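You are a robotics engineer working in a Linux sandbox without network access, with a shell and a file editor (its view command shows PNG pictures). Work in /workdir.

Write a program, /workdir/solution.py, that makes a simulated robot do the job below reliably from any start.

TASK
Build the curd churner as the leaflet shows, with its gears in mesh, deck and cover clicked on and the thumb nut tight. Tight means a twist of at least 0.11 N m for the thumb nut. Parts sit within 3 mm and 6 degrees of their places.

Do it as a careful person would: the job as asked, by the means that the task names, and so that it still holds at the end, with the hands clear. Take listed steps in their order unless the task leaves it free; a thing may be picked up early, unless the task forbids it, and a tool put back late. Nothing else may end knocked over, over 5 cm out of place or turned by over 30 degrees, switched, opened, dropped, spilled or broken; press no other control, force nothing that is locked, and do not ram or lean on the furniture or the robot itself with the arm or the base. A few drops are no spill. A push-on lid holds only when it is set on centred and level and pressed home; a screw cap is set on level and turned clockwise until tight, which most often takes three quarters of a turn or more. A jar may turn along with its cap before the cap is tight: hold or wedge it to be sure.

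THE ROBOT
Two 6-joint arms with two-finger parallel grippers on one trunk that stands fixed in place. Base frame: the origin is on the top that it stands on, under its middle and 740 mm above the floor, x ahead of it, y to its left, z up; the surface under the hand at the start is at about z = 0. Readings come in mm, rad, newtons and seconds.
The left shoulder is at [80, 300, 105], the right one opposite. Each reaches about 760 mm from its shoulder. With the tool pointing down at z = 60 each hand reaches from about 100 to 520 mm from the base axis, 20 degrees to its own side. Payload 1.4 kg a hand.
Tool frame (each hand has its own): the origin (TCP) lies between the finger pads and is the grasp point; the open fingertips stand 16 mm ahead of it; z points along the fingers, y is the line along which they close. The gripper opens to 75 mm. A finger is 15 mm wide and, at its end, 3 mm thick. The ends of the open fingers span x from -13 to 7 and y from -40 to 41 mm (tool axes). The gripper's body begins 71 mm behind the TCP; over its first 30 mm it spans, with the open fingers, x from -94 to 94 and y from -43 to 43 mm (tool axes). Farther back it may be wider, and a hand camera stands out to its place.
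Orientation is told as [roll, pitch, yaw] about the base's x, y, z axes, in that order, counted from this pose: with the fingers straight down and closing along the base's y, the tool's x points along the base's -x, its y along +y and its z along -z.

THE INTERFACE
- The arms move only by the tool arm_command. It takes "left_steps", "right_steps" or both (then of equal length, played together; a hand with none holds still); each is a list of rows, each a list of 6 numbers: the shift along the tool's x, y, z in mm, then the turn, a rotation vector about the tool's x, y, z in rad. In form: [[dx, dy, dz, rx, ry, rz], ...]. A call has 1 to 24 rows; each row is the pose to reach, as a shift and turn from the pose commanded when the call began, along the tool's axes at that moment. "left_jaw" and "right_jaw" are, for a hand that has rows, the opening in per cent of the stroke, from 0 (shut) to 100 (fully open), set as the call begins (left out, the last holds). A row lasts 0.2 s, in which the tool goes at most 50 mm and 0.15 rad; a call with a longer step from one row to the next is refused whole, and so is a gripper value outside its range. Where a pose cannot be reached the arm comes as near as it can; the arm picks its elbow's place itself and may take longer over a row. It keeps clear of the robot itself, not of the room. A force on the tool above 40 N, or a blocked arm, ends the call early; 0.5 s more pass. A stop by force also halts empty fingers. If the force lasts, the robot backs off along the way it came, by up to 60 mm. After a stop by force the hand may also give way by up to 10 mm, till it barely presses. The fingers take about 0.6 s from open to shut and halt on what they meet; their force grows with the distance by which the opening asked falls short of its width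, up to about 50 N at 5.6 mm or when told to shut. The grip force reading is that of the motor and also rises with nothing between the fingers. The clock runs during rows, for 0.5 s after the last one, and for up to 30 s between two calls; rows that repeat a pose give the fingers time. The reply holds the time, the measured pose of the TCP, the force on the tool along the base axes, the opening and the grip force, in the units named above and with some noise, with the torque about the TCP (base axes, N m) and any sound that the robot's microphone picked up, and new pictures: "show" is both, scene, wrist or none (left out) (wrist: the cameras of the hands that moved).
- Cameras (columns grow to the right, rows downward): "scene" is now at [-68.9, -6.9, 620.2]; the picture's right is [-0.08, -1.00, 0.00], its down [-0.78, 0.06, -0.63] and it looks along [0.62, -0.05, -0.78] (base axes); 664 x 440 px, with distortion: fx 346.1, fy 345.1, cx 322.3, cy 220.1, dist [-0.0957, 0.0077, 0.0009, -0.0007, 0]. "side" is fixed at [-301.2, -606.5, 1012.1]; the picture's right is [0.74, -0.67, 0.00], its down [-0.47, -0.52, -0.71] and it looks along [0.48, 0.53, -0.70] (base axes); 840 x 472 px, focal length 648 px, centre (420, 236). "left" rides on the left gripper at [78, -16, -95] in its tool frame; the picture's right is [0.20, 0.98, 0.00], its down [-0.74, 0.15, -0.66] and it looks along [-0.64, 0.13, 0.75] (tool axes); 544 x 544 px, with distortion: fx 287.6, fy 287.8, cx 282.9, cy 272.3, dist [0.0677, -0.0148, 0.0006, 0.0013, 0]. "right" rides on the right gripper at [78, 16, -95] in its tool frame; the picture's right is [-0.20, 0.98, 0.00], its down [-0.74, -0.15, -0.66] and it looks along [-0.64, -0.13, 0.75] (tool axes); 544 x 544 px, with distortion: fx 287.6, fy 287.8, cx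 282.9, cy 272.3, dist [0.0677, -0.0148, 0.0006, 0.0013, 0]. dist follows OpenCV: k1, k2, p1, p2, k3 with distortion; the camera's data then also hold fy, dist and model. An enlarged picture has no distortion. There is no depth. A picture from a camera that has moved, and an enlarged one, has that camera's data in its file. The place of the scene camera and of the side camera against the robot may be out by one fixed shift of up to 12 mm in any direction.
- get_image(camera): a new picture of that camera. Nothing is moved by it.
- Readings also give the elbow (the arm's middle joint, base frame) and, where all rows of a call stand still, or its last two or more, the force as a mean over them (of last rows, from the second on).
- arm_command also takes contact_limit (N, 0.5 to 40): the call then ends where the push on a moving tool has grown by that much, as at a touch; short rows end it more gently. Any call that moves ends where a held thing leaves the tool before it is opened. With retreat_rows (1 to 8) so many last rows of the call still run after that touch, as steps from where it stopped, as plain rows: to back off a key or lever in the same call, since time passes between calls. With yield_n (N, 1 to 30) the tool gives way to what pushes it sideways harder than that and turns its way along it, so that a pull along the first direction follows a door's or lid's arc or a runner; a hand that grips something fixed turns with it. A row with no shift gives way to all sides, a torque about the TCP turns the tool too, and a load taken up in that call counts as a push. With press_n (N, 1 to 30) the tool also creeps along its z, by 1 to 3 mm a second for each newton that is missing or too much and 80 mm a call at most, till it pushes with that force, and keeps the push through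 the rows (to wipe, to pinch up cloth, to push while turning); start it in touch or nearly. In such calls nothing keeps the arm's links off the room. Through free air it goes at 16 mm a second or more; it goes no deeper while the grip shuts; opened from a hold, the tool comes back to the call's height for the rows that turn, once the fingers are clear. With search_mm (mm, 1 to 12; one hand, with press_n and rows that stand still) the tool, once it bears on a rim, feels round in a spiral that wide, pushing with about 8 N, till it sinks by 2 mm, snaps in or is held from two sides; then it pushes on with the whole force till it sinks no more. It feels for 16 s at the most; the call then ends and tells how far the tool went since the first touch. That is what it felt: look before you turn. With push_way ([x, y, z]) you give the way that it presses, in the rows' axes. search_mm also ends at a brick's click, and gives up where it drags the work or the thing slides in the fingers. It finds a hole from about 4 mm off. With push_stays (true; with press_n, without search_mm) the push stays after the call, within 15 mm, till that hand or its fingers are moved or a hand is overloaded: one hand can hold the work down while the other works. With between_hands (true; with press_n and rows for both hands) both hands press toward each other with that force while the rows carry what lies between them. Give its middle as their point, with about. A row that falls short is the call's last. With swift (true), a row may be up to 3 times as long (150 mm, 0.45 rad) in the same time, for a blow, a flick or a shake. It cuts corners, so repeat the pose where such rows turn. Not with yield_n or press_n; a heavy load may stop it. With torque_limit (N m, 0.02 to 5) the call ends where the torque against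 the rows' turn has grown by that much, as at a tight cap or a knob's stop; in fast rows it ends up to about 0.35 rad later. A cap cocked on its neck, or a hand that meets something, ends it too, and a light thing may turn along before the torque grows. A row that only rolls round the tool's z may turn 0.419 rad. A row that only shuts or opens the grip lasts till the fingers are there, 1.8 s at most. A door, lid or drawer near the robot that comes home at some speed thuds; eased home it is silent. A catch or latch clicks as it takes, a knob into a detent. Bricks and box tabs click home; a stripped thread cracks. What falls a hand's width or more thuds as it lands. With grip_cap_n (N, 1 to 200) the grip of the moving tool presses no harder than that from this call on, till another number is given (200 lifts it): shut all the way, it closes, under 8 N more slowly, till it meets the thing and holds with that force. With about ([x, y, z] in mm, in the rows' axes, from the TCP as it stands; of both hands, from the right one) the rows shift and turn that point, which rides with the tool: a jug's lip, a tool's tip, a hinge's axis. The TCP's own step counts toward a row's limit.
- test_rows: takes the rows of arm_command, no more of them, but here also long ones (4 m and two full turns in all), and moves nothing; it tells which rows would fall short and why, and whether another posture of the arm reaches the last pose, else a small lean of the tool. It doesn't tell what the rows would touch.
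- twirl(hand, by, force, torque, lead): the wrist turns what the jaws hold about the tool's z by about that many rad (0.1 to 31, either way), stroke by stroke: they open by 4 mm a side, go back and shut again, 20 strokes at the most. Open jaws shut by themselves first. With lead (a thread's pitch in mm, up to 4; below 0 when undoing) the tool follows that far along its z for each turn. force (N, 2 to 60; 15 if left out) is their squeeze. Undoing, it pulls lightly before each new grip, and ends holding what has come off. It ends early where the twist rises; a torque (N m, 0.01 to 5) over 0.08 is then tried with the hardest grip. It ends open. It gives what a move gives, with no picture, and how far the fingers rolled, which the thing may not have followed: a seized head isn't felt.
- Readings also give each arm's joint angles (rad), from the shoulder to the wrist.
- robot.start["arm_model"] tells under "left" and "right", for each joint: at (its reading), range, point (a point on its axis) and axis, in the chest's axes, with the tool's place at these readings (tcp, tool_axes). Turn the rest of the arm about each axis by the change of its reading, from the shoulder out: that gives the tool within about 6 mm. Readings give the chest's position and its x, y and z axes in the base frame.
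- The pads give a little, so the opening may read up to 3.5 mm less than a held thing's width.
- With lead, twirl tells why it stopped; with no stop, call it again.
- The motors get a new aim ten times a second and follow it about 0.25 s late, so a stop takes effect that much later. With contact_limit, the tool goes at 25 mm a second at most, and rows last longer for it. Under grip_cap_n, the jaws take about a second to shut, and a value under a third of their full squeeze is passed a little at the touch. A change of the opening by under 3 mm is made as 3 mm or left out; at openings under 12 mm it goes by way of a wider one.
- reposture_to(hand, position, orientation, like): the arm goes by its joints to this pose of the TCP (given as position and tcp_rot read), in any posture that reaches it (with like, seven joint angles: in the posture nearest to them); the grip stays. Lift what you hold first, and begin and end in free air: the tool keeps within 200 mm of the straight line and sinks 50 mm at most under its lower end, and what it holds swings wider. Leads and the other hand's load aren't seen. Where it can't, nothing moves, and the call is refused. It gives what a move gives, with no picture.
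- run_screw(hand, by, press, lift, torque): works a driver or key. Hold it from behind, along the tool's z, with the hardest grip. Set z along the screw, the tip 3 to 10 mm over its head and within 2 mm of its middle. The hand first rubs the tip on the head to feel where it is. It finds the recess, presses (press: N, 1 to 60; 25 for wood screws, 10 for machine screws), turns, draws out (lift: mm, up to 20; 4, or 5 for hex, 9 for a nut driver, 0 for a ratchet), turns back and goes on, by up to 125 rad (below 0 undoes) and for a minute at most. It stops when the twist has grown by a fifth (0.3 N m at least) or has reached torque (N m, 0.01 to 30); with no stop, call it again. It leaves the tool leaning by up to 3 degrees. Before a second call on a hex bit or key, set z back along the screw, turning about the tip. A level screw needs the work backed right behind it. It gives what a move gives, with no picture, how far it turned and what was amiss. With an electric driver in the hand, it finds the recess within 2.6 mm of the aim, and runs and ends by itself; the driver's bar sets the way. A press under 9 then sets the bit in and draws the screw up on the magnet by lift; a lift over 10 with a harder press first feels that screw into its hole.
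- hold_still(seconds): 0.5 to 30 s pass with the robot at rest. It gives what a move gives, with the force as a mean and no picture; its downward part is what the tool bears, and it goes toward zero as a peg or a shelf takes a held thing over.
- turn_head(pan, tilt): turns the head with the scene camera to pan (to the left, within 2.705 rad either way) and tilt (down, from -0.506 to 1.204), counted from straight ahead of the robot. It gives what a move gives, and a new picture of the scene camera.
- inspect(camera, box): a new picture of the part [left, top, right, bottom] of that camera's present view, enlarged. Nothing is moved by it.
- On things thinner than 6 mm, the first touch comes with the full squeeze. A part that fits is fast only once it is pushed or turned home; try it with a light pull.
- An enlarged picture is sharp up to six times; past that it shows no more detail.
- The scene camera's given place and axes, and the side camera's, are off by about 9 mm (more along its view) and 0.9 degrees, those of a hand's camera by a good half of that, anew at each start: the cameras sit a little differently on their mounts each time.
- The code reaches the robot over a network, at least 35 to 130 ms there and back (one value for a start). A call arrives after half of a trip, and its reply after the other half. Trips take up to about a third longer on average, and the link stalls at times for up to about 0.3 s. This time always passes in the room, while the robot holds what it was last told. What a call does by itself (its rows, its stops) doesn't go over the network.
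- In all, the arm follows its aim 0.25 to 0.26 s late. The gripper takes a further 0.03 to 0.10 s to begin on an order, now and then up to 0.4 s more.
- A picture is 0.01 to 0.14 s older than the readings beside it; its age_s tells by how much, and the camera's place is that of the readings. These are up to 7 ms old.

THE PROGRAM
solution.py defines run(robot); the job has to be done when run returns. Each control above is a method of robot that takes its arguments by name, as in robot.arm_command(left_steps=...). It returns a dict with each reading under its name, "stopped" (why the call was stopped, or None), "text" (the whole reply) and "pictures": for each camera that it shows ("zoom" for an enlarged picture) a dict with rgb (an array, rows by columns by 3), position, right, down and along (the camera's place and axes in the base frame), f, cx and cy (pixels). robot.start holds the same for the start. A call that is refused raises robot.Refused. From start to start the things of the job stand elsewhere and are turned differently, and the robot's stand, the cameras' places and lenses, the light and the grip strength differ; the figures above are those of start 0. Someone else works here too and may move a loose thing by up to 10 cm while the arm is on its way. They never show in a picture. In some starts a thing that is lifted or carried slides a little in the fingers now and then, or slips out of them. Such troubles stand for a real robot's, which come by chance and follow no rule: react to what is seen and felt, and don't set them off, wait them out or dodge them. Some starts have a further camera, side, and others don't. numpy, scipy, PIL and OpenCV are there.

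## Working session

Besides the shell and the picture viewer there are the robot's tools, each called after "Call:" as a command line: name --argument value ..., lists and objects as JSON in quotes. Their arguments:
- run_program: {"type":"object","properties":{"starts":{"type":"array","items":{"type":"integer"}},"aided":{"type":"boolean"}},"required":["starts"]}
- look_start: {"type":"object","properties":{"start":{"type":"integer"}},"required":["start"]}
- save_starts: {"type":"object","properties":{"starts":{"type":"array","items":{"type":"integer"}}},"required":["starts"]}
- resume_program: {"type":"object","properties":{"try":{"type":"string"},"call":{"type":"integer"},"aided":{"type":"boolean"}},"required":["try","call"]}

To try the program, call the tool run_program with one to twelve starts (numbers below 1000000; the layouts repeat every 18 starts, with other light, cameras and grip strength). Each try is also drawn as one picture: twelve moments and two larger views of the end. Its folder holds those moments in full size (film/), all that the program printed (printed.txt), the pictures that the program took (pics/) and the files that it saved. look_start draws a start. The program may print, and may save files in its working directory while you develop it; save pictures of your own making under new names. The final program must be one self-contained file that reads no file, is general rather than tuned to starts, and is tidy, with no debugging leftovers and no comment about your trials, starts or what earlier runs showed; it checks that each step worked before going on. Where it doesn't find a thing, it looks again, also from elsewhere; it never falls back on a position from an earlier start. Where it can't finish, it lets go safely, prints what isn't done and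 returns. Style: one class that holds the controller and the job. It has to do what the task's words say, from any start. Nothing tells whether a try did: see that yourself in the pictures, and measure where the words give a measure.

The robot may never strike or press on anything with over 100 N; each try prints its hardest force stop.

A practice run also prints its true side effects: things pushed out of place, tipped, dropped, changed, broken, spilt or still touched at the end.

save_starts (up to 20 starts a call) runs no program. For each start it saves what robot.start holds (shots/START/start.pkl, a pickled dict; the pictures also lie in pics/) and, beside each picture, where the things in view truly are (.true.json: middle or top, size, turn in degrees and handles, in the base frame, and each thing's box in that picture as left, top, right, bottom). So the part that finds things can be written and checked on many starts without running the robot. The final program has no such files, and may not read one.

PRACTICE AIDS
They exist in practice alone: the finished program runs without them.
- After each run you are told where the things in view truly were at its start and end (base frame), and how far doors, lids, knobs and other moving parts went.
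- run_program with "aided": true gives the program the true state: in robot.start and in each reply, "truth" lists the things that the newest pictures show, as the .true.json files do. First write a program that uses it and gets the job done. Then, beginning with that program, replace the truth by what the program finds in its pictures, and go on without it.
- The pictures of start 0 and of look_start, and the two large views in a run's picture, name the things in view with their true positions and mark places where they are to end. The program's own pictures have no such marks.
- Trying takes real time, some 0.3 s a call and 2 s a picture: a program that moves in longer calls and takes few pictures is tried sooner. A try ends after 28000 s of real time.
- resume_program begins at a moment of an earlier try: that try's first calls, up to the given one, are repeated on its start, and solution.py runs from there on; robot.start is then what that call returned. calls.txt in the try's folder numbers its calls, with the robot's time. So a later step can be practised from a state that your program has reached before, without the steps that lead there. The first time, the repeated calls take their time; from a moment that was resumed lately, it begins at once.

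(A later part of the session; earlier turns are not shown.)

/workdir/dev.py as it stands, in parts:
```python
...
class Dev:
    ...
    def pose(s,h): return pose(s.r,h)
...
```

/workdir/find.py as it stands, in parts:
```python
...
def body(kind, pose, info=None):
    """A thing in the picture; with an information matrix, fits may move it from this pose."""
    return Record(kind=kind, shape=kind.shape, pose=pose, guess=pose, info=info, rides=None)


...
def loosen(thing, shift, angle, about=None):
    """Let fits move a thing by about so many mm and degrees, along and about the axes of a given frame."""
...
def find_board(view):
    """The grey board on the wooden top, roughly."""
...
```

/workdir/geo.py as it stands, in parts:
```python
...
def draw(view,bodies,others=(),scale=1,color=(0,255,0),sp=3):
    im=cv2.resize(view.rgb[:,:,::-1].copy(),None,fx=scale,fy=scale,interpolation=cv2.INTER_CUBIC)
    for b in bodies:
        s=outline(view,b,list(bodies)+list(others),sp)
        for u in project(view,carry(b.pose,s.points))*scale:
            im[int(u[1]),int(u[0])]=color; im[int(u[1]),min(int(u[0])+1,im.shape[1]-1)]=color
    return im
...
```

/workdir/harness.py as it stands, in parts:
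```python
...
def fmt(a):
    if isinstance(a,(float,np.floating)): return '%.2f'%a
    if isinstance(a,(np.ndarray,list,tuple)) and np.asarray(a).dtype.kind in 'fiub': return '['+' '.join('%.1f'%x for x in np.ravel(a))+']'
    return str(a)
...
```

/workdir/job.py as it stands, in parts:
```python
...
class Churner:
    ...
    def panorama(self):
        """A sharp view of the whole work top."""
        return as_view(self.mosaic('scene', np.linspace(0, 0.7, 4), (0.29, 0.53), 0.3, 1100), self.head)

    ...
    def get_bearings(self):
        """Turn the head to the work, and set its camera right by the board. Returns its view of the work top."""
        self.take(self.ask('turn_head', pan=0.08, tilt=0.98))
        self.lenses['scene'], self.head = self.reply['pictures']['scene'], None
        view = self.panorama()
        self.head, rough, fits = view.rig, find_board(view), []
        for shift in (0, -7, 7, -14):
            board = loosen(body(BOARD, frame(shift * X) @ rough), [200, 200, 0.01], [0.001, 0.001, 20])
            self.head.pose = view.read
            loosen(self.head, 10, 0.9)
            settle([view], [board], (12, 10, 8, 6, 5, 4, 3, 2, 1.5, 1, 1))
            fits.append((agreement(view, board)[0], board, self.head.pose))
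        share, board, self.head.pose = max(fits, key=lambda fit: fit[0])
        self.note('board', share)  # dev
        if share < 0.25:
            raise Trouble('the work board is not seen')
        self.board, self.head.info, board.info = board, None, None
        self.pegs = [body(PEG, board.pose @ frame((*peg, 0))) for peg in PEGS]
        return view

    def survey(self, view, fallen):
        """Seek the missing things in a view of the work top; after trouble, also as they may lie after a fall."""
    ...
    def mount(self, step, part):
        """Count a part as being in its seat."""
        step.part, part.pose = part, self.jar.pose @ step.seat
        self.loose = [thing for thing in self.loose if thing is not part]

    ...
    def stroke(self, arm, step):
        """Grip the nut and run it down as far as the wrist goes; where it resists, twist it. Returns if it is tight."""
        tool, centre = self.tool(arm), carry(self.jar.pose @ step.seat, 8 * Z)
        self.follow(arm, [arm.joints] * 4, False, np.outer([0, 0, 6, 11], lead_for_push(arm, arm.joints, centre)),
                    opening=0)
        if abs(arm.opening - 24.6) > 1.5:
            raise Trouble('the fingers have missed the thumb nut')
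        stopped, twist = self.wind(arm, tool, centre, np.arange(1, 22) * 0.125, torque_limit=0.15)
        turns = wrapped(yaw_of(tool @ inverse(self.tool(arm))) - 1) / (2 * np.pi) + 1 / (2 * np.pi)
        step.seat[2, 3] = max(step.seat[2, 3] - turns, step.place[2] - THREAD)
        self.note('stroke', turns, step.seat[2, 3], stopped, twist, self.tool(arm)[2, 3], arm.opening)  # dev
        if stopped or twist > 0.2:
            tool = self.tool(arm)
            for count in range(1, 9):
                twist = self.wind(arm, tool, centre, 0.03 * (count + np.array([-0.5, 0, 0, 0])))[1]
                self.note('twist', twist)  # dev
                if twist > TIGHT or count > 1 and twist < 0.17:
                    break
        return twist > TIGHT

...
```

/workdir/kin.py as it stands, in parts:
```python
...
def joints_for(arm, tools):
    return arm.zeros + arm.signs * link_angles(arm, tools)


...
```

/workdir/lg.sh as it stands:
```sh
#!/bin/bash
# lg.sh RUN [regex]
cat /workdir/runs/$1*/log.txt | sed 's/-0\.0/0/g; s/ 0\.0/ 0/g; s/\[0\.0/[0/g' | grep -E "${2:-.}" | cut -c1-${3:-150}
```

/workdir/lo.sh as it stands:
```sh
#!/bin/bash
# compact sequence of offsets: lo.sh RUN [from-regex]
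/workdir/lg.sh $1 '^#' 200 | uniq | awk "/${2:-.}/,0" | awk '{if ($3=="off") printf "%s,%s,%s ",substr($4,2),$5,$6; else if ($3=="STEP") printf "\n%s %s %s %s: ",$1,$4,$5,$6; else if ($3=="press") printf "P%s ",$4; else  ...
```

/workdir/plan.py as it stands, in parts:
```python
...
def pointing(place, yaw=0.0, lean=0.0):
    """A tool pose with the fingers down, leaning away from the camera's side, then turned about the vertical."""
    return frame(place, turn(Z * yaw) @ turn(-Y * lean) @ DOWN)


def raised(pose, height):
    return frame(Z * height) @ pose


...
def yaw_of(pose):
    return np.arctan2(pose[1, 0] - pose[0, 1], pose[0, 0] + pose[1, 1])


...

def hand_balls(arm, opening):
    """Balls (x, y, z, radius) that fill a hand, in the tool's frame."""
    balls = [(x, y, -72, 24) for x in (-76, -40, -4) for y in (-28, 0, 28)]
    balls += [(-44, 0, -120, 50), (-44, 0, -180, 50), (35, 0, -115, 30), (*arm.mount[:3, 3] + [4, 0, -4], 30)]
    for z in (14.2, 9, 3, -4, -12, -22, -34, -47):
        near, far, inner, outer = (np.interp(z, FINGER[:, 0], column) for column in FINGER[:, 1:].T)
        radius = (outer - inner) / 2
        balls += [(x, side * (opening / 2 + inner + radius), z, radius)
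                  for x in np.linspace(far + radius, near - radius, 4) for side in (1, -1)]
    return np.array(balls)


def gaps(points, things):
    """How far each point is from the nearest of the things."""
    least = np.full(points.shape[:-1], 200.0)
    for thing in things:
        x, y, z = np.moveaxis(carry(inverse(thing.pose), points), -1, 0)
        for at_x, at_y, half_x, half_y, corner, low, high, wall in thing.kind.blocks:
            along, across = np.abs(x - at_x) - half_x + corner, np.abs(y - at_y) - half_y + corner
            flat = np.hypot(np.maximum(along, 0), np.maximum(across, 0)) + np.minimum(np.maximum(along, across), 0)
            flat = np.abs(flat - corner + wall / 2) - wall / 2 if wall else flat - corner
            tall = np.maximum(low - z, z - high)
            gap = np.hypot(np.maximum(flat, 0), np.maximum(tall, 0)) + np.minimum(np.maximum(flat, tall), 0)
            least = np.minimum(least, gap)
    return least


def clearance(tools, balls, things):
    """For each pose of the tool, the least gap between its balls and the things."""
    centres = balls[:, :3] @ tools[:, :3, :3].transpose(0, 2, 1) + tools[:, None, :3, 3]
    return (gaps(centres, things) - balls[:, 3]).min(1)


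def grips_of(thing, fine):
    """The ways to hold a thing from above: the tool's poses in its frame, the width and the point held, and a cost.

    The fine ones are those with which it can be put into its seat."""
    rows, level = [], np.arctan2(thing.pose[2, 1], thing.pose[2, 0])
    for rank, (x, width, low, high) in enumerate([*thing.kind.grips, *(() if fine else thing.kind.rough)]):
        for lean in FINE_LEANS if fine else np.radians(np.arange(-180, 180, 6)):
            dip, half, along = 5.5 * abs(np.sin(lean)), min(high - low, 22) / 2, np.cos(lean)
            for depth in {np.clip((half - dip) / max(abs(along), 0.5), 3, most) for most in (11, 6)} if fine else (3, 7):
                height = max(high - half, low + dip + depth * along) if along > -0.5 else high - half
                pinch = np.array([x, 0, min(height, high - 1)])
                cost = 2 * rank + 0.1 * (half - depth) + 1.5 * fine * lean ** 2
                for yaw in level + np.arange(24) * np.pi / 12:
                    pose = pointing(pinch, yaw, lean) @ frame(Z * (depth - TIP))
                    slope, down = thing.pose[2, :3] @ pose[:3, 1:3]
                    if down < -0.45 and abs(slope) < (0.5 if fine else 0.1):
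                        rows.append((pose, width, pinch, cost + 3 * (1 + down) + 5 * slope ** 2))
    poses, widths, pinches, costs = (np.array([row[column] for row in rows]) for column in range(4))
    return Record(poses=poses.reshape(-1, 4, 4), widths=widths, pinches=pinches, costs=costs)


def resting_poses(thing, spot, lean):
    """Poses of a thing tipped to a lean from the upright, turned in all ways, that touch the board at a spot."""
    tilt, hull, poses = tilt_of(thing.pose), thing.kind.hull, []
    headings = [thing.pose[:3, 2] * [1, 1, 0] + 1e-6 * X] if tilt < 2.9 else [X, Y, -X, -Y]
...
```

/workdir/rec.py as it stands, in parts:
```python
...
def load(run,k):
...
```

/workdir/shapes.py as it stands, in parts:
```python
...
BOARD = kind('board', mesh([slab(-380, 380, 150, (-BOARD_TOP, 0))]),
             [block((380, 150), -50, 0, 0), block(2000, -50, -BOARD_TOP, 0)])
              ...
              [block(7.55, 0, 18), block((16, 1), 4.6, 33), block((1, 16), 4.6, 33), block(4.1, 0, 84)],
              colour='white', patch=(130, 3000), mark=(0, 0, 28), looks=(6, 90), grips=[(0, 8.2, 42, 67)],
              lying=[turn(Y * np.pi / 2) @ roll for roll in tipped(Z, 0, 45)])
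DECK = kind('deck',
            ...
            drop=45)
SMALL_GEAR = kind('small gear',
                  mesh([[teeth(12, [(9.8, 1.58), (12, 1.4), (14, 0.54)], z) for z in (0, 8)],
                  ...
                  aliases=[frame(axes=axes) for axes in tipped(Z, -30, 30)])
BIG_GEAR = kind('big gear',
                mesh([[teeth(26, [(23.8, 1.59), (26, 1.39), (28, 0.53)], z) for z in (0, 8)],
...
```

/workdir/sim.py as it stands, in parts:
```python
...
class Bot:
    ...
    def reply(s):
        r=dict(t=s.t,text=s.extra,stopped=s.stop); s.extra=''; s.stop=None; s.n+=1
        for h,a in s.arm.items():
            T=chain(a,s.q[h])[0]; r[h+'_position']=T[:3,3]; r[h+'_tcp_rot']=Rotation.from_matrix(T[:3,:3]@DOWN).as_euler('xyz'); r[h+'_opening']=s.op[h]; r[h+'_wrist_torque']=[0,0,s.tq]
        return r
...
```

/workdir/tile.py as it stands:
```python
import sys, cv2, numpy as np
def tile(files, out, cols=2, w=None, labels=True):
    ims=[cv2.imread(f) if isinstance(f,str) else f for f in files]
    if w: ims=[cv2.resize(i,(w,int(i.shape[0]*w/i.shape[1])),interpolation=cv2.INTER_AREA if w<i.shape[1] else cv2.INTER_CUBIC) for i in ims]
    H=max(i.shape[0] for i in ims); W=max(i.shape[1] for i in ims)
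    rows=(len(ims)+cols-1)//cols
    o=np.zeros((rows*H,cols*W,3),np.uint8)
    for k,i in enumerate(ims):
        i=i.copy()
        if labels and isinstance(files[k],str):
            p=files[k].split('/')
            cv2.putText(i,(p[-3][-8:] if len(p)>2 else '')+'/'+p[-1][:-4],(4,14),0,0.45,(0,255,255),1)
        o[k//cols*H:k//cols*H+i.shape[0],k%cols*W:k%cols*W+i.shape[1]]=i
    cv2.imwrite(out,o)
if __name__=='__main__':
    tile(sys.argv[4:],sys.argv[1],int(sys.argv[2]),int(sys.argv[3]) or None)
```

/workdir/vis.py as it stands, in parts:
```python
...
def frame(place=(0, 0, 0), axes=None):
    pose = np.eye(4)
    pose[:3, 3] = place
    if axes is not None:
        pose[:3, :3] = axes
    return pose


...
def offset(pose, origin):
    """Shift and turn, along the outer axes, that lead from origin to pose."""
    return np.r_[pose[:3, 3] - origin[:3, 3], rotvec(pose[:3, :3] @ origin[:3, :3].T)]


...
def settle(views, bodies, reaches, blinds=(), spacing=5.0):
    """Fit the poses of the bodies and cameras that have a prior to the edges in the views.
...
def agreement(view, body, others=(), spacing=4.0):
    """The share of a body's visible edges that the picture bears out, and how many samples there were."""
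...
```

View /workdir/v/a.png

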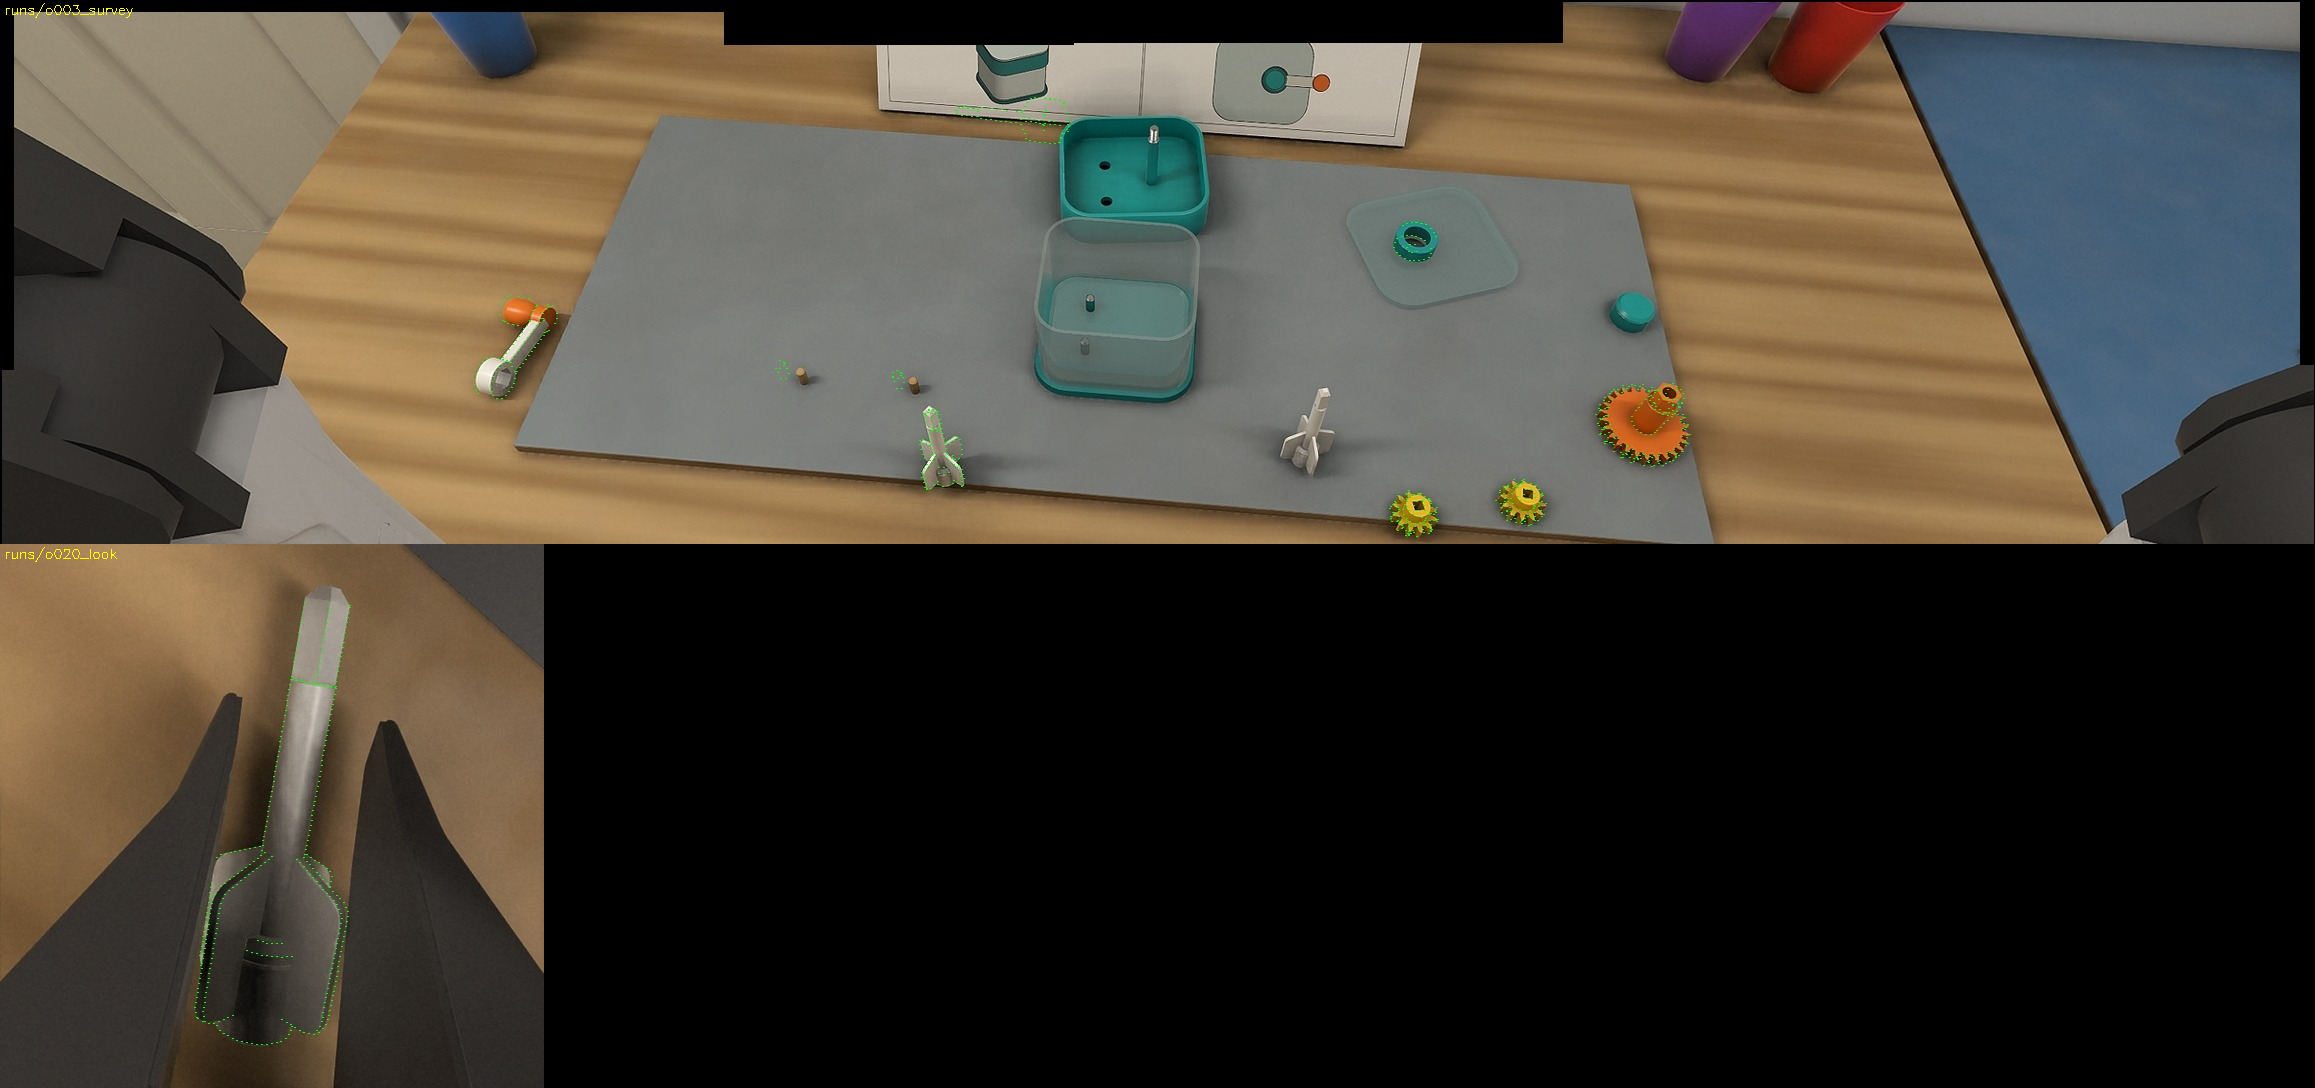

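```bash
cd /workdir; ls runs/035_start48 | grep -v "^o0"; ls runs/035_start48/pics | head -24 | tr '\n' ' '; cat runs/035_start48/pics/$(ls runs/035_start48/pics | grep zoom | grep json | sed -n 3p); head -22 runs/035_start48/calls.txt | tr '\n' ';'; du -sh runs; df -h /workdir | tail -1
```

```text
calls.txt
film
film.png
log.txt
pics
printed.txt
solution.py
000_left.json 000_left.png 000_right.json 000_right.png 000_scene.json 000_scene.png 000_side.json 000_side.png 003_zoom.json 003_zoom.png 010_zoom.json 010_zoom.png 014_scene.json 014_scene.png 015_zoom.json 015_zoom.png 016_zoom.json 016_zoom.png 017_zoom.json 017_zoom.png 018_zoom.json 018_zoom.png 019_zoom.json 019_zoom.png {"position": [-75.5, 6.7, 612.7], "right": [0.0793, -0.9969, 0.0], "down": [-0.8273, -0.0658, -0.5578], "along": [0.5561, 0.0442, -0.83], "f": 1023.4, "cx": 1023.0, "cy": 304.8, "age_s": 0.023}1 1.1 s reposture_to;2 2.5 s arm_command;3 2.5 s inspect;4 8.1 s arm_command;5 11.3 s arm_command;6 12.4 s reposture_to;7 13.8 s arm_command;8 13.9 s inspect;9 19.4 s arm_command;10 22.7 s arm_command;11 23.9 s turn_head;12 24.0 s inspect;13 24.1 s inspect;14 24.2 s inspect;15 24.3 s inspect;16 24.4 s inspect;17 24.5 s inspect;18 24.6 s inspect;19 24.7 s inspect;20 46.6 s arm_command;21 52.3 s arm_command;22 53.5 s arm_command;2.8G	runs
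/dev/vda        252G  4.3G   77G   6% /
```

```bash
cd /workdir; cat > rp.py <<'EOF'
# offline replay of the first panorama of a run
import json
from harness import *
from tile import tile
def pic(f):
    d=json.load(open(f[:-4]+'.json')); d={k:np.array(v) if isinstance(v,list) else v for k,v in d.items()}; d['rgb']=cv2.imread(f)[...,::-1].copy(); return d
class Re:
    Refused=ZeroDivisionError
    def __init__(s,d):
        s.start=pickle.load(open('/workdir/shots/0/start.pkl','rb')); F=sorted(glob.glob(d+'/pics/*.png')); i=[k for k,f in enumerate(F) if 'scene' in f][1]; s.scene=pic(F[i]); s.z=F[i+1:]; s.n=0
    def turn_head(s,**k): return dict(s.start,pictures={'scene':s.scene})
    def inspect(s,**k): s.n+=1; return {'pictures':{'zoom':pic(s.z[(s.n-1)%8])}}
class Off(Dev):
    def note(s,*a):
        if a[0]=='found': s.sc.append('%s %.0f'%(a[1][:3],100*a[2]))
        if a[0]=='board': s.sc.append(' '.join(fmt(x) for x in a))
    def show(s,*a): pass
    def take(s,r): s.reply=r
def offline(d):
    s=Off(Re(d)); s.sc=[]
    for arm in s.arms:
        arm.opening=75; arm.joints=joints_for(arm,pointing([-20,600*arm.side,230],1.83*arm.side,0.45))
    return s
EOF
cat > d3.py <<'EOF'
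from rp import *
s=offline('runs/035_start48'); s.take(s.robot.turn_head()); s.lenses['scene'],s.head=s.reply['pictures']['scene'],None
view=s.panorama(); s.head,rough=view.rig,find_board(view); print('rough',rough[:3,3],np.degrees(yaw_of(rough))); view.rgb=view.rgb.astype(np.uint8); ims=[]
for shift in (0,-7,7,-14,14):
    board=loosen(body(BOARD,frame(shift*X)@rough),[200,200,0.01],[0.001,0.001,20]); s.head.pose=view.read; loosen(s.head,10,.9)
    if shift==0: ims.append(draw(view,[board]))
    settle([view],[board],(12,10,8,6,5,4,3,2,1.5,1,1))
    print(shift,'%.2f'%agreement(view,board)[0],board.pose[:3,3],np.degrees(yaw_of(board.pose)).round(1),offset(s.head.pose,view.read)*[1,1,1,57,57,57])
    if shift==0: ims.append(draw(view,[board]))
tile([i[:760,350:1900] for i in ims],'v/a.png',1,None)
EOF
python d3.py
```

```text
rough [356.  56.   9.] -92.0
0 0.62 [390.   38.5   9. ] -90.6 [-0.1  0.  -0.1 -0.5 -1.9  0. ]
-7 0.64 [388.8  37.3   9. ] -90.6 [-0.1  0.   3.9 -0.5 -1.7  0. ]
7 0.67 [344.8  18.5   9. ] -89.7 [ 0.   0.1 21.7 -2.3  2.3  0. ]
-14 0.62 [390.1  38.6   9. ] -90.6 [-0.1  0.  -0.6 -0.5 -1.9  0. ]
14 0.66 [345.3  18.4   9. ] -89.7 [ 0.1  0.1 20.9 -2.3  2.2  0. ]
```

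View /workdir/v/a.png

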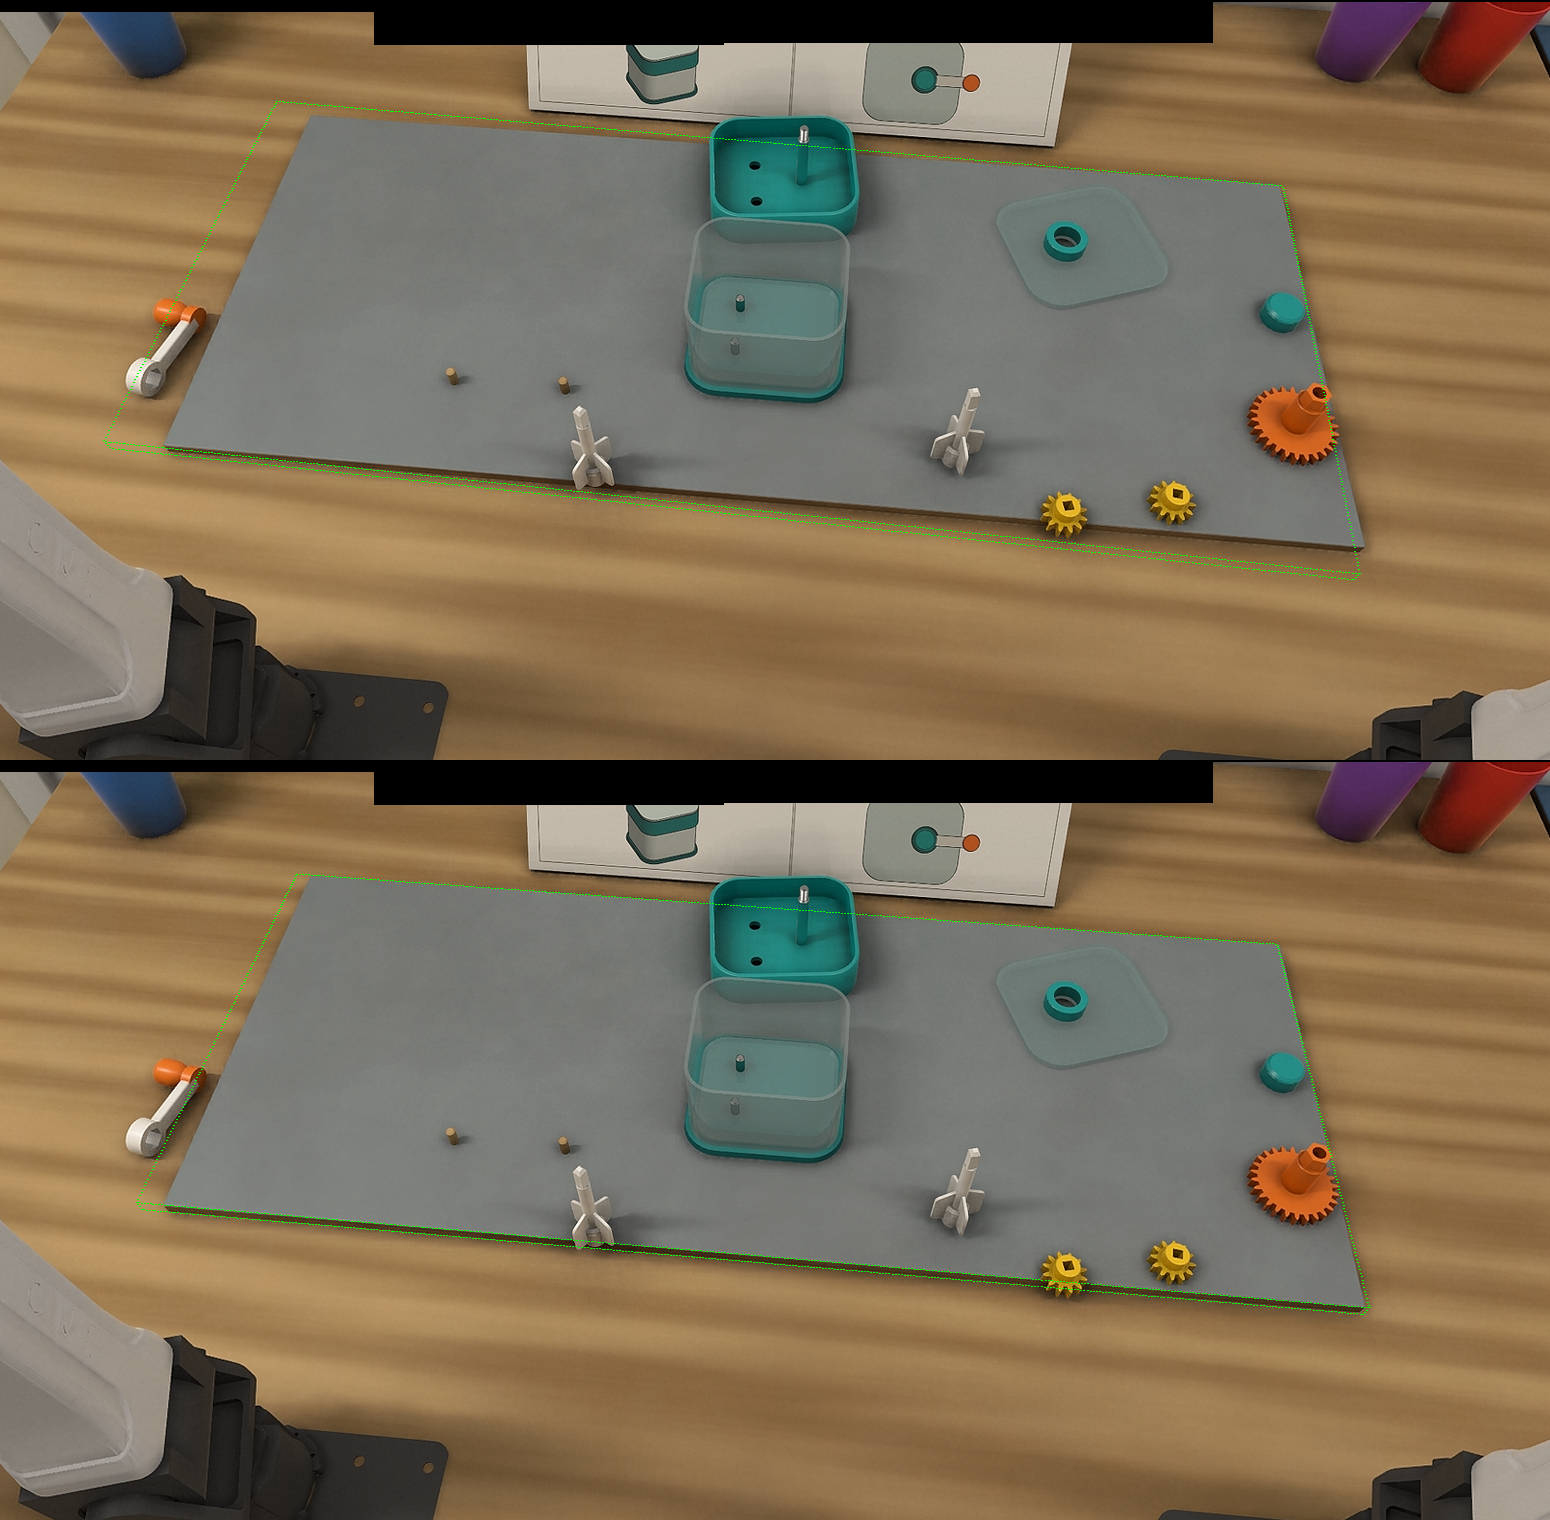

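```bash
cd /workdir; python - <<'EOF'
s=open('job.py').read()
old=s[s.index("        self.head, rough, fits = view.rig, find_board(view), []"):s.index("        share, board, self.head.pose = max(fits")]
new='''        self.head, fits = view.rig, []
        for rise in (0, -20, 20):
            self.head.pose = raised(view.read, rise)
            rough = find_board(view)
            for shift in (0, -8, 8):
                board = loosen(body(BOARD, frame(shift * X) @ rough), [200, 200, 0.01], [0.001, 0.001, 20])
                self.head.pose = view.read
                loosen(self.head, 12, 0.9).pose = raised(view.read, rise)
                settle([view], [board], (16, 14, 12, 10, 8, 6, 5, 4, 3, 2, 1.5, 1, 1))
                fits.append((agreement(view, board)[0], board, self.head.pose))
'''
s=s.replace(old,new).replace("self.note('board', share)  # dev","self.note('board', share, [100 * fit[0] for fit in fits], offset(self.head.pose, view.read) * [1, 1, 1, 57, 57, 57])  # dev")
open('job.py','w').write(s)
s=open('plan.py').read()
old=s[s.index("def hand_balls"):s.index("def gaps")]
new='''def finger_balls(opening):
    """Balls (x, y, z, radius) that fill the fingers, in the tool's frame."""
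    balls = []
    for z in (14.2, 9, 3, -4, -12, -22, -34, -47):
        near, far, inner, outer = (np.interp(z, FINGER[:, 0], column) for column in FINGER[:, 1:].T)
        radius = (outer - inner) / 2
        balls += [(x, side * (opening / 2 + inner + radius), z, radius)
                  for x in np.linspace(far + radius, near - radius, 4) for side in (1, -1)]
    return np.array(balls)


def hand_balls(arm, opening):
    balls = [(x, y, -72, 24) for x in (-76, -40, -4) for y in (-28, 0, 28)]
    balls += [(-44, 0, -120, 50), (-44, 0, -180, 50), (35, 0, -115, 30), (*arm.mount[:3, 3] + [4, 0, -4], 30)]
    return np.r_[balls, finger_balls(opening)]


'''
s=s.replace(old,new)
s=s.replace("""    poses, widths, pinches, costs = (np.array([row[column] for row in rows]) for column in range(4))
    return Record(poses=poses.reshape(-1, 4, 4), widths=widths, pinches=pinches, costs=costs)
""","""    poses, widths, pinches, costs = (np.array([row[column] for row in rows]) for column in range(4))
    poses = poses.reshape(-1, 4, 4)
    for width in np.unique(widths):
        pinching = clearance(poses, finger_balls(width + 4), [body(thing.kind, frame())]) < 1.5
        costs[pinching & (widths == width)] = np.inf
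    return Record(poses=poses, widths=widths, pinches=pinches, costs=costs)
""")
open('plan.py','w').write(s)
EOF
cat > d3.py <<'EOF'
from rp import *
for d in sys.argv[1:]:
    s=offline(d); t=time.time(); v=s.get_bearings(); t=time.time()-t; s.survey(v,False); print(d,'%.1f'%t,*s.sc)
EOF
sed -i '1i import sys' d3.py; python d3.py runs/035*; python sim.py 2 3 14 15 12 | grep -v "is built" | sed 's/small gear/sg/g; s/big gear/bg/g; s/thumb nut/nut/g; s/beater/be/g' | cut -c1-520
```

```text
runs/035_start36 2.4 board 0.86 [71.3 86.4 71.3 70.3 86.4 70.3 86.4 86.4 71.3] [0.0 -0.0 13.7 0.2 0.1 -0.0] dec 78 jar 74 big 80 cra 84 cov 59 thu 67 sma 84 sma 77 bea 81 bea 75
runs/035_start38 2.6 board 0.79 [79.4 79.4 65.7 65.2 79.4 62.7 79.4 79.4 79.4] [0.0 0.0 19.5 -0.6 0.7 0.0] dec 79 jar 78 big 77 cra 83 cov 67 thu 75 sma 81 sma 79 bea 83 bea 75
runs/035_start45 2.4 board 0.82 [82.5 82.5 82.5 82.5 82.5 82.5 82.5 82.5 82.5] [0.1 0.1 3.5 -0.4 0.8 0.0] dec 80 jar 75 big 80 cra 86 cov 60 thu 82 sma 84 sma 78 bea 76 bea 75
runs/035_start48 2.6 board 0.85 [85.2 85.2 85.2 42.8 85.2 42.5 85.2 85.2 85.2] [-0.2 -0.1 24.2 -0.6 -0.4 -0.0] dec 81 jar 78 big 81 cra 78 cov 60 thu 75 sma 83 sma 82 bea 79 bea 78
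Trying again: there is no way to take the be.
Trying again: there is no way to take the be.
Trying again: there is no way to take the be.
Trying again: there is no way to take the be.
Trying again: there is no way to take the be.
Trying again: there is no way to take the be.
Trying again: there is no way to take the be.
Trying again: there is no way to take the be.
Trying again: there is no way to take the be.
Giving up: the be could not be fitted. Not done: be, deck, sg, sg, bg, cover, crank, nut, tightening the nut.
2 t191 calls 46 cpu 0/3 be L 2.3 8.2 15 | TROUBLE there is no way to take the be | TROUBLE there is no way to take the be | TROUBLE there is no way to take the be | TROUBLE there is no way to take the be | TROUBLE there is no way to take the be | TROUBLE there is no way to take the be | TROUBLE there is no way to take the be | TROUBLE there is no way to take the be | TROUBLE there is no way to take the be
Giving up: the sg could not be fitted. Not done: sg, sg, bg, cover, crank, nut, tightening the nut.
3 t548 calls 219 cpu 58/65 be L False 6.1 8.2 60 | SETDOWN [415.5 308.3 9.0] 0 | be L 3.4 8.2 15 | be L False 51.7 8.2 108 | SETDOWN [376.1 131.6 24.9] 89.1 | be L False 5.7 8.2 60 | SETDOWN [415.5 308.3 9.0] 0 | be L 2.7 8.2 15 | deck L 4.7 7.9 20 | sg R False 4.6 15 0 | SETDOWN [316.4 -151.9 9.0] 0 | sg R False 4.4 15 0 | SETDOWN [316.4 -151.9 9.0] 0 | sg R False 4.4 15 0 | SETDOWN [316.4 -151.9 9.0] 0 | sg R False 4.4 15 0 | SETDOWN [316.4 -151.9 9.0] 0 | sg R False 4.4 15 0 | SETDOWN [316.4 -151.9 9.0] 0 | sg R
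Giving up: the sg could not be fitted. Not done: sg, sg, bg, cover, crank, nut, tightening the nut.
14 t513 calls 202 cpu 119/125 be L 2.4 8.2 15 | be L False 46.5 8.2 90 | SETDOWN [396.9 391.5 21.3] 90.4 | be L False 5.7 8.2 48 | SETDOWN [359.4 378.1 9.0] 0 | be L 2.1 8.2 10 | deck L 2.0 7.9 10 | sg R False 3.7 15 0 | SETDOWN [282.4 -62.5 9.0] 0 | sg R False 3.7 15 0 | SETDOWN [282.4 -62.5 9.0] 0 | sg R False 3.7 15 0 | SETDOWN [282.4 -62.5 9.0] 0 | sg R False 3.7 15 0 | SETDOWN [282.4 -62.5 9.0] 0 | sg R False 3.7 15 0 | SETDOWN [282.4 -62.5 9.0] 0 | sg R False 3.7 15 0 | SETDOWN [282.4 -62.5 9.0] 0 | sg R Fals
Trying again: there is no way to take the be.
Trying again: there is no way to take the be.
Trying again: there is no way to take the be.
Trying again: there is no way to take the be.
Trying again: there is no way to take the be.
Trying again: there is no way to take the be.
Trying again: there is no way to take the be.
Trying again: there is no way to take the be.
Trying again: there is no way to take the be.
Giving up: the be could not be fitted. Not done: be, deck, sg, sg, bg, cover, crank, nut, tightening the nut.
15 t191 calls 44 cpu 0/3 be L 3.4 8.2 20 | TROUBLE there is no way to take the be | TROUBLE there is no way to take the be | TROUBLE there is no way to take the be | TROUBLE there is no way to take the be | TROUBLE there is no way to take the be | TROUBLE there is no way to take the be | TROUBLE there is no way to take the be | TROUBLE there is no way to take the be | TROUBLE there is no way to take the be
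Giving up: the sg could not be fitted. Not done: sg, sg, bg, cover, crank, nut, tightening the nut.
12 t424 calls 174 cpu 124/129 be L 2.5 8.2 15 | be L 2.8 8.2 10 | deck L 4.0 7.9 15 | sg R False 3.6 15 0 | SETDOWN [290.1 -116.9 9.0] 0 | sg R False 3.6 15 0 | SETDOWN [290.1 -116.9 9.0] 0 | sg R False 3.6 15 0 | SETDOWN [290.1 -116.9 9.0] 0 | sg R False 3.6 15 0 | SETDOWN [290.1 -116.9 9.0] 0 | sg R False 3.6 15 0 | SETDOWN [290.1 -116.9 9.0] 0 | sg R False 3.6 15 0 | SETDOWN [290.1 -116.9 9.0] 0 | sg R False 3.6 15 0 | SETDOWN [290.1 -116.9 9.0] 0 | sg R False 3.6 15 0 | SETDOWN [290.1 -116.9 9.0] 0 | sg R False
```

```bash
cd /workdir; ./lo.sh 035_start36 . 520;  ./lo.sh 035_start45 . 400; ./lg.sh 035_start36 'TROUB|seat|twist|press' | cut -d' ' -f1,3- | cut -c1-120
```

```text
#41 beater left True: L L L L -0.2,0.1,15.3 -0.3,0,8.0 P3 -0.3,-0.3,0.6 L 
#83 beater left True: L L L L -0.4,-0.2,17.1 0.3,0.7,5.1 P3 0,0.2,0.7 L 
#120 deck left True: L L L 0,0,21.7 -1.4,1.1,11.7 L -1.5,1.2,10.2 0.5,0.6,1.0 snap P23 L 
#162 small gear left: L L L 0.2,0.1,17.6 -0.1,-0.9,13.4 -0.6,-0.1,14.0 L -0.6,-0.6,18.4 0.4,0.5,13.9 0.1,0.1,13.4 L 0.2,-0.3,18.2 0.3,0.3,13.1 0.1,-0.1,13.0 L 0.1,1.0,18.5 0.5,-0.6,13.3 0.4,-0.6,13.2 L 0.2,0,18.0 0,-1.3,13.0 L 0.3,-0.5,18.5 0.7,-0.5,13.3 0.1,-0.9,12.9 L -0.7,0.8,18.0 0.4,-0.8,12.7 L 0.3,0.1,17.9 0.3,-0.6,13.4 0.2,-0.8,13.0 L -0.1,-0.3,18.5 0.2,-0.2,13.1 -0.2,-0.7,13.1 L 0.2,-0.2,19.0 0.2,-0.3,12.9 L -0.4,-0.1,18.3 1.0,0.1,13.2 0.7,-0.1,12.7 L 0.4,-0.2,18.5 -0.2,-0.5,13.2 -0.5,-0.4,11.5 P3 -0.8,-0.6
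#324 small gear left: L L L -0.1,0.6,19.6 -0.3,0.9,5.8 P3 0.3,0.5,-0.5 L 
#368 big gear right: L L L 0.2,-0.1,57.4 -1.0,-0.4,44.7 L 0.2,0.3,48.2 -1.6,0.8,35.5 L 0.1,-0.3,11.0 -0.8,0.4,1.6 P3 -0.2,-0.1,0.1 L 
#419 cover right True: L L L L -0.3,-0.2,28.3 -2.6,-2.0,15.2 L -0.8,0,18.7 -0.4,-0.7,2.2 L 0,-0.3,6.9 -0.9,0.5,0.8 snap P23 L L 
#480 crank left True: L L L L -1.2,1.1,13.7 -0.2,1.2,0.9 P3 -0.3,-0.6,-0.3 L 
#529 thumb nut right: L 
#548 thumb nut right: L L L 0.4,-0.1,6.7 -1.3,-0.4,-0.1 P3 -1.4,0.3,0 L L L L L 


#41 beater left True: L L L L -0.2,-0.2,16.7 -0.5,0.1,5.8 P3 -0.4,-0.2,0.1 L 
#85 beater left True: L L L L 0,0,16.7 0.2,0.7,5.7 P3 -0.3,0.2,0.2 L 
#122 deck left True: L L L -0.3,0.4,21.6 -1.8,1.3,12.5 L -1.7,1.5,9.9 0.4,0.2,0.7 snap P23 L 
#161 small gear left: L L L 0.7,-0.5,17.8 -0.2,-1.2,10.8 P3 -0.7,-0.5,-0.8 L 
#197 small gear left: L L L 0.2,-0.1,17.8 -0.8,0,8.6 P3 -0.6,-0.1,-0.6 L 
#236 big gear right: L L L 0.4,0.9,55.3 0,-0.5,44.7 L 0.5,0.1,49.7 -0.2,-0.4,34.2 L 0.5,-0.4,10.0 0.1,-0.5,1.8 P3 -0.8,0.7,0.2 L 
#293 cover right True: L L L L -0.4,0.1,28.4 -0.5,-3.0,18.1 L 0.2,-1.1,20.7 -0.9,0.2,3.0 L -0.2,-0.3,6.9 -0.8,0.5,1.5 snap P23 L L 
#358 crank left True: L L L L -1.1,1.4,14.0 -0.1,1.0,0.9 P3 0.3,0.3,-0.7 L 
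#407 thumb nut right: L L 
#442 thumb nut right: L L L 0.4,-0.6,5.9 -0.2,-0.7,-0.2 P3 0.3,-1.0,0.4 L L L L L 

#74 press 3 [0.1 -0.4 5.1]
#83 o018 seat beater 69/512 55/366 75/251 [-0.3 0.1 0.3 -0.1 0 -0.2 65.2 65.1 65.0 24.0]
#111 press 3 [0.5 -0.6 5.1]
#120 o027 seat beater 67/522 55/358 73/239 [0.2 0.1 0.3 0 -0.2 -0.4 62.8 63.0 62.7 23.5]
#153 press 23 [1.0 -0.3 21.9]
#162 o036 seat deck 79/866 69/722 83/868 [-0.1 0 0 -0.1 0 0 77.2 30.5 77.2]
#242 TROUBLE the small gear does not go in
#315 press 3 [-1.2 -0.1 3.0]
#324 o066 seat small gear 84/865 72/321 74/246 [-0.6 -0.1 -0.2 -0.1 -0.2 0 79.1 78.8 78.9 26.3]
#359 press 3 [0.1 0.4 4.0]
#368 o073 seat small gear 85/864 71/354 77/234 [0 -0.9 -0.3 0.1 0.2 0.8 79.8 79.6 79.6 23.2]
#410 press 3 [-2.4 -2.2 1.7]
#419 o084 seat big gear 79/1116 77/450 75/357 [-0.3 -0.1 -0.3 0 0 0.1 78.0 73.7 72.5 23.8 23.8 32.2]
#465 press 23 [-2.1 -1.9 21.7]
#474 o097 seat cover 66/590 79/380 69/433 [0 0.1 0.1 0 0 0 70.0 12.6 13.3 70.0]
#480 o099 seat big gear 51/960 57/403 47/445 [0 0 -0.4 -0.1 0 0.3 50.6 45.6 43.8 17.3 15.6 19.4]
#519 press 3 [-2.4 1.8 0.9]
#529 o108 seat crank 61/490 47/257 52/275 [0.1 0.2 -0.7 0.4 4.1 -0.7 52.6 53.9 35.2 20.8]
#535 TROUBLE the thumb nut is not where it was
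#578 press 3 [-0.7 0.8 5.5]
#591 o117 seat thumb nut 92/413 73/161 43/33 [-0.1 0.1 0.5 0.1 0 -2.1 81.8 81.9]
#613 o119 seat thumb nut 91/414 76/160 43/38 [-0.1 0.1 0.7 0.1 0 -1.6 82.2 81.3]
#635 o121 seat thumb nut 92/415 77/160 50/31 [-0.1 0.1 0.8 0 -0.1 0 83.5 83.7]
#657 o123 seat thumb nut 92/417 71/160 48/32 [0 0.1 1.0 0.1 -0.1 2.7 82.1 82.3]
#661 twist 0.21
#662 twist 0.20
#663 twist 0.21
#664 twist 0.25
#665 twist 0.26
#666 twist 0.28
#667 twist 0.24
#668 twist 0.33
#673 twist 0.30
#674 twist 0.31
#675 twist 0.34
#676 twist 0.40
#685 o125 seat thumb nut 85/434 63/145 54/112 [-0.1 0 1.0 0.1 0 0.4 73.7 74.1]
```

```bash
cd /workdir; python - <<'EOF'
s=open('plan.py').read()
s=s.replace("finger_balls(width + 4), [body(thing.kind, frame())]) < 1.5","finger_balls(width + 1), [body(thing.kind, frame())]) < 0")
open('plan.py','w').write(s)
s=open('shapes.py').read()
s=s.replace("grips=[(0, 8.2, 42, 67)],\n","grips=[(0, 8.2, 42, 67)],\n              rough=[(0, 8.2, 56, 68), (0, 24.5, 8, 28)],")
s=s.replace("rough=[(0, 8.2, 56, 68), (0, 24.5, 8, 28)],              lying=","rough=[(0, 8.2, 56, 68), (0, 24.5, 8, 28)],\n              lying=")
open('shapes.py','w').write(s)
EOF
grep -n -A3 "colour='white'" shapes.py; (python sim.py 2 15 > /tmp/s1.txt &  python sim.py 3 14 > /tmp/s2.txt; wait); cat /tmp/s1.txt /tmp/s2.txt | grep -v "is built" | uniq | sed 's/small gear/sg/g; s/big gear/bg/g; s/thumb nut/nut/g; s/beater/be/g' | cut -c1-330
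./lg.sh 035_start36 '^#' | awk '/#162 /,/#200 /' | cut -d' ' -f1,3- | cut -c1-130 | uniq | head -22
```

```text
73:              colour='white', patch=(130, 3000), mark=(0, 0, 28), looks=(6, 90), grips=[(0, 8.2, 42, 67)],
74-              rough=[(0, 8.2, 56, 68), (0, 24.5, 8, 28)],
75-              lying=[turn(Y * np.pi / 2) @ roll for roll in tipped(Z, 0, 45)])
76-DECK = kind('deck',
2 t943 calls 317 cpu 5/12 be L 2.3 8.2 15 | be L False 51.0 24.5 108 | SETDOWN [343.0 437.5 22.0] 91.9 | be L False 5.4 8.2 60 | SETDOWN [314.9 409.5 9.0] 0 | be L 2.1 8.2 10 | deck L 2.3 7.9 15 | sg L 5.7 15 20 | sg R 6.2 15 20 | bg L 3.0 18 15 | cover L 6 29 20 | crank L 5.7 24 20 | nut R 5.0 26 25
15 t935 calls 308 cpu 6/13 be L 3.4 8.2 20 | be L False 52.8 8.2 120 | SETDOWN [397.8 337.4 24.9] 89.6 | be L False 44.8 8.2 90 | SETDOWN [428.6 297.8 24.9] 89.6 | be L False 6.2 8.2 48 | SETDOWN [388.7 297.0 9.0] 0 | be L 2.7 8.2 15 | deck L 3.4 7.9 20 | sg L 4.2 15 15 | sg R 4.0 15 15 | bg R 3.3 18 20 | cover R 6.2 29 20 | cra
3 t903 calls 306 cpu 7/14 be L False 6.1 8.2 60 | SETDOWN [415.5 308.3 9.0] 0 | be L 3.4 8.2 15 | be L False 51.7 8.2 108 | SETDOWN [376.1 131.6 24.9] 89.1 | be L False 5.7 8.2 60 | SETDOWN [415.5 308.3 9.0] 0 | be L 2.7 8.2 15 | deck L 4.7 7.9 20 | sg R 4.4 15 15 | sg R 4.5 15 32 | bg R 3.1 18 20 | cover R 4.2 29 15 | crank L 8
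14 t974 calls 336 cpu 10/18 be L 2.4 8.2 15 | be L False 46.5 8.2 90 | SETDOWN [396.9 391.5 21.3] 90.4 | be L False 5.7 8.2 48 | SETDOWN [359.4 378.1 9.0] 0 | be L 2.1 8.2 10 | deck L 2.0 7.9 10 | sg L 3.5 15 15 | sg L 5.1 15 15 | bg L 5.0 18 20 | cover L False 5.6 29 0 | SETDOWN [379.4 378.2 9.0] 0 | cover L 3.8 29 15 | crank L
#162 o036 seat deck 79/866 69/722 83/868 [-0.1 0 0 -0.1 0 0 77.2 30.5 77.2]
#162 SNAP
#162 STEP small gear left True 3.67 15 20.00
#168 o037 look small gear 92/964 80/83 [-0.4 0.7 0.7 0.1 0 0 0.2 -0.1 0 -0.1]
#172 o038 look small gear 90/1041 75/39 [-0.1 0.2 0.1 0 0 0 0.1 0 0 0]
#175 gripped 13.30 15
#177 o039 grip small gear 86/940 [-0.4 -0.2 -1.4 5.7 0.5 14.9]
#182 SNAP
#184 o040 grip small gear 86/953 [0.3 0 -0.4 -0.1 -0.3 0.5]
#187 o041 look jar 70/1122,70/235 64/985,52/191 84/859,69/156 [0.5 0.4 0 -0.1 0 0 0 0 0 0]
#191 off [0.2 0.1 17.6 -0.1 -0.4 0]
#192 off [-0.1 -0.9 13.4 -0.2 -0.1 -0.1]
#193 off [-0.6 -0.1 14.0 -0.5 -0.4 -0.1]
#193 SNAP
#195 o042 grip small gear 84/894 [-0.3 0.1 0.4 0 -0.1 0.2]
#198 o043 look jar 67/1095,67/235 64/1026,57/204 83/861,68/153 [-0.2 0.1 -0.1 -0.1 0.1 0.1 0 0.1 0 0]
#202 off [-0.6 -0.6 18.4 -0.6 0.6 -0.3]
#203 off [0.4 0.5 13.9 -0.4 -0.2 0.3]
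#204 off [0.1 0.1 13.4 -0.2 -0.1 0.1]
#204 SNAP
#206 o044 grip small gear 85/921 [-0.3 0.1 0.5 0 -0.1 0.2]
#209 o045 look jar 68/1126,68/236 64/1039,56/206 84/854,72/152 [-0.1 -0.4 -0.2 0 0 -0.1 0 -0.1 0 0]
```

```bash
cd /workdir; python - <<'EOF'
import cv2,numpy as np
from tile import tile
a=cv2.imread('runs/035_start36/o036_seat.jpg'); b=cv2.imread('runs/035_start36/o041_look.jpg'); print(a.shape,b.shape)
tile([a,b],'v/a.png',1,1500)
EOF
```

```text
(544, 1752, 3) (544, 1752, 3)
```

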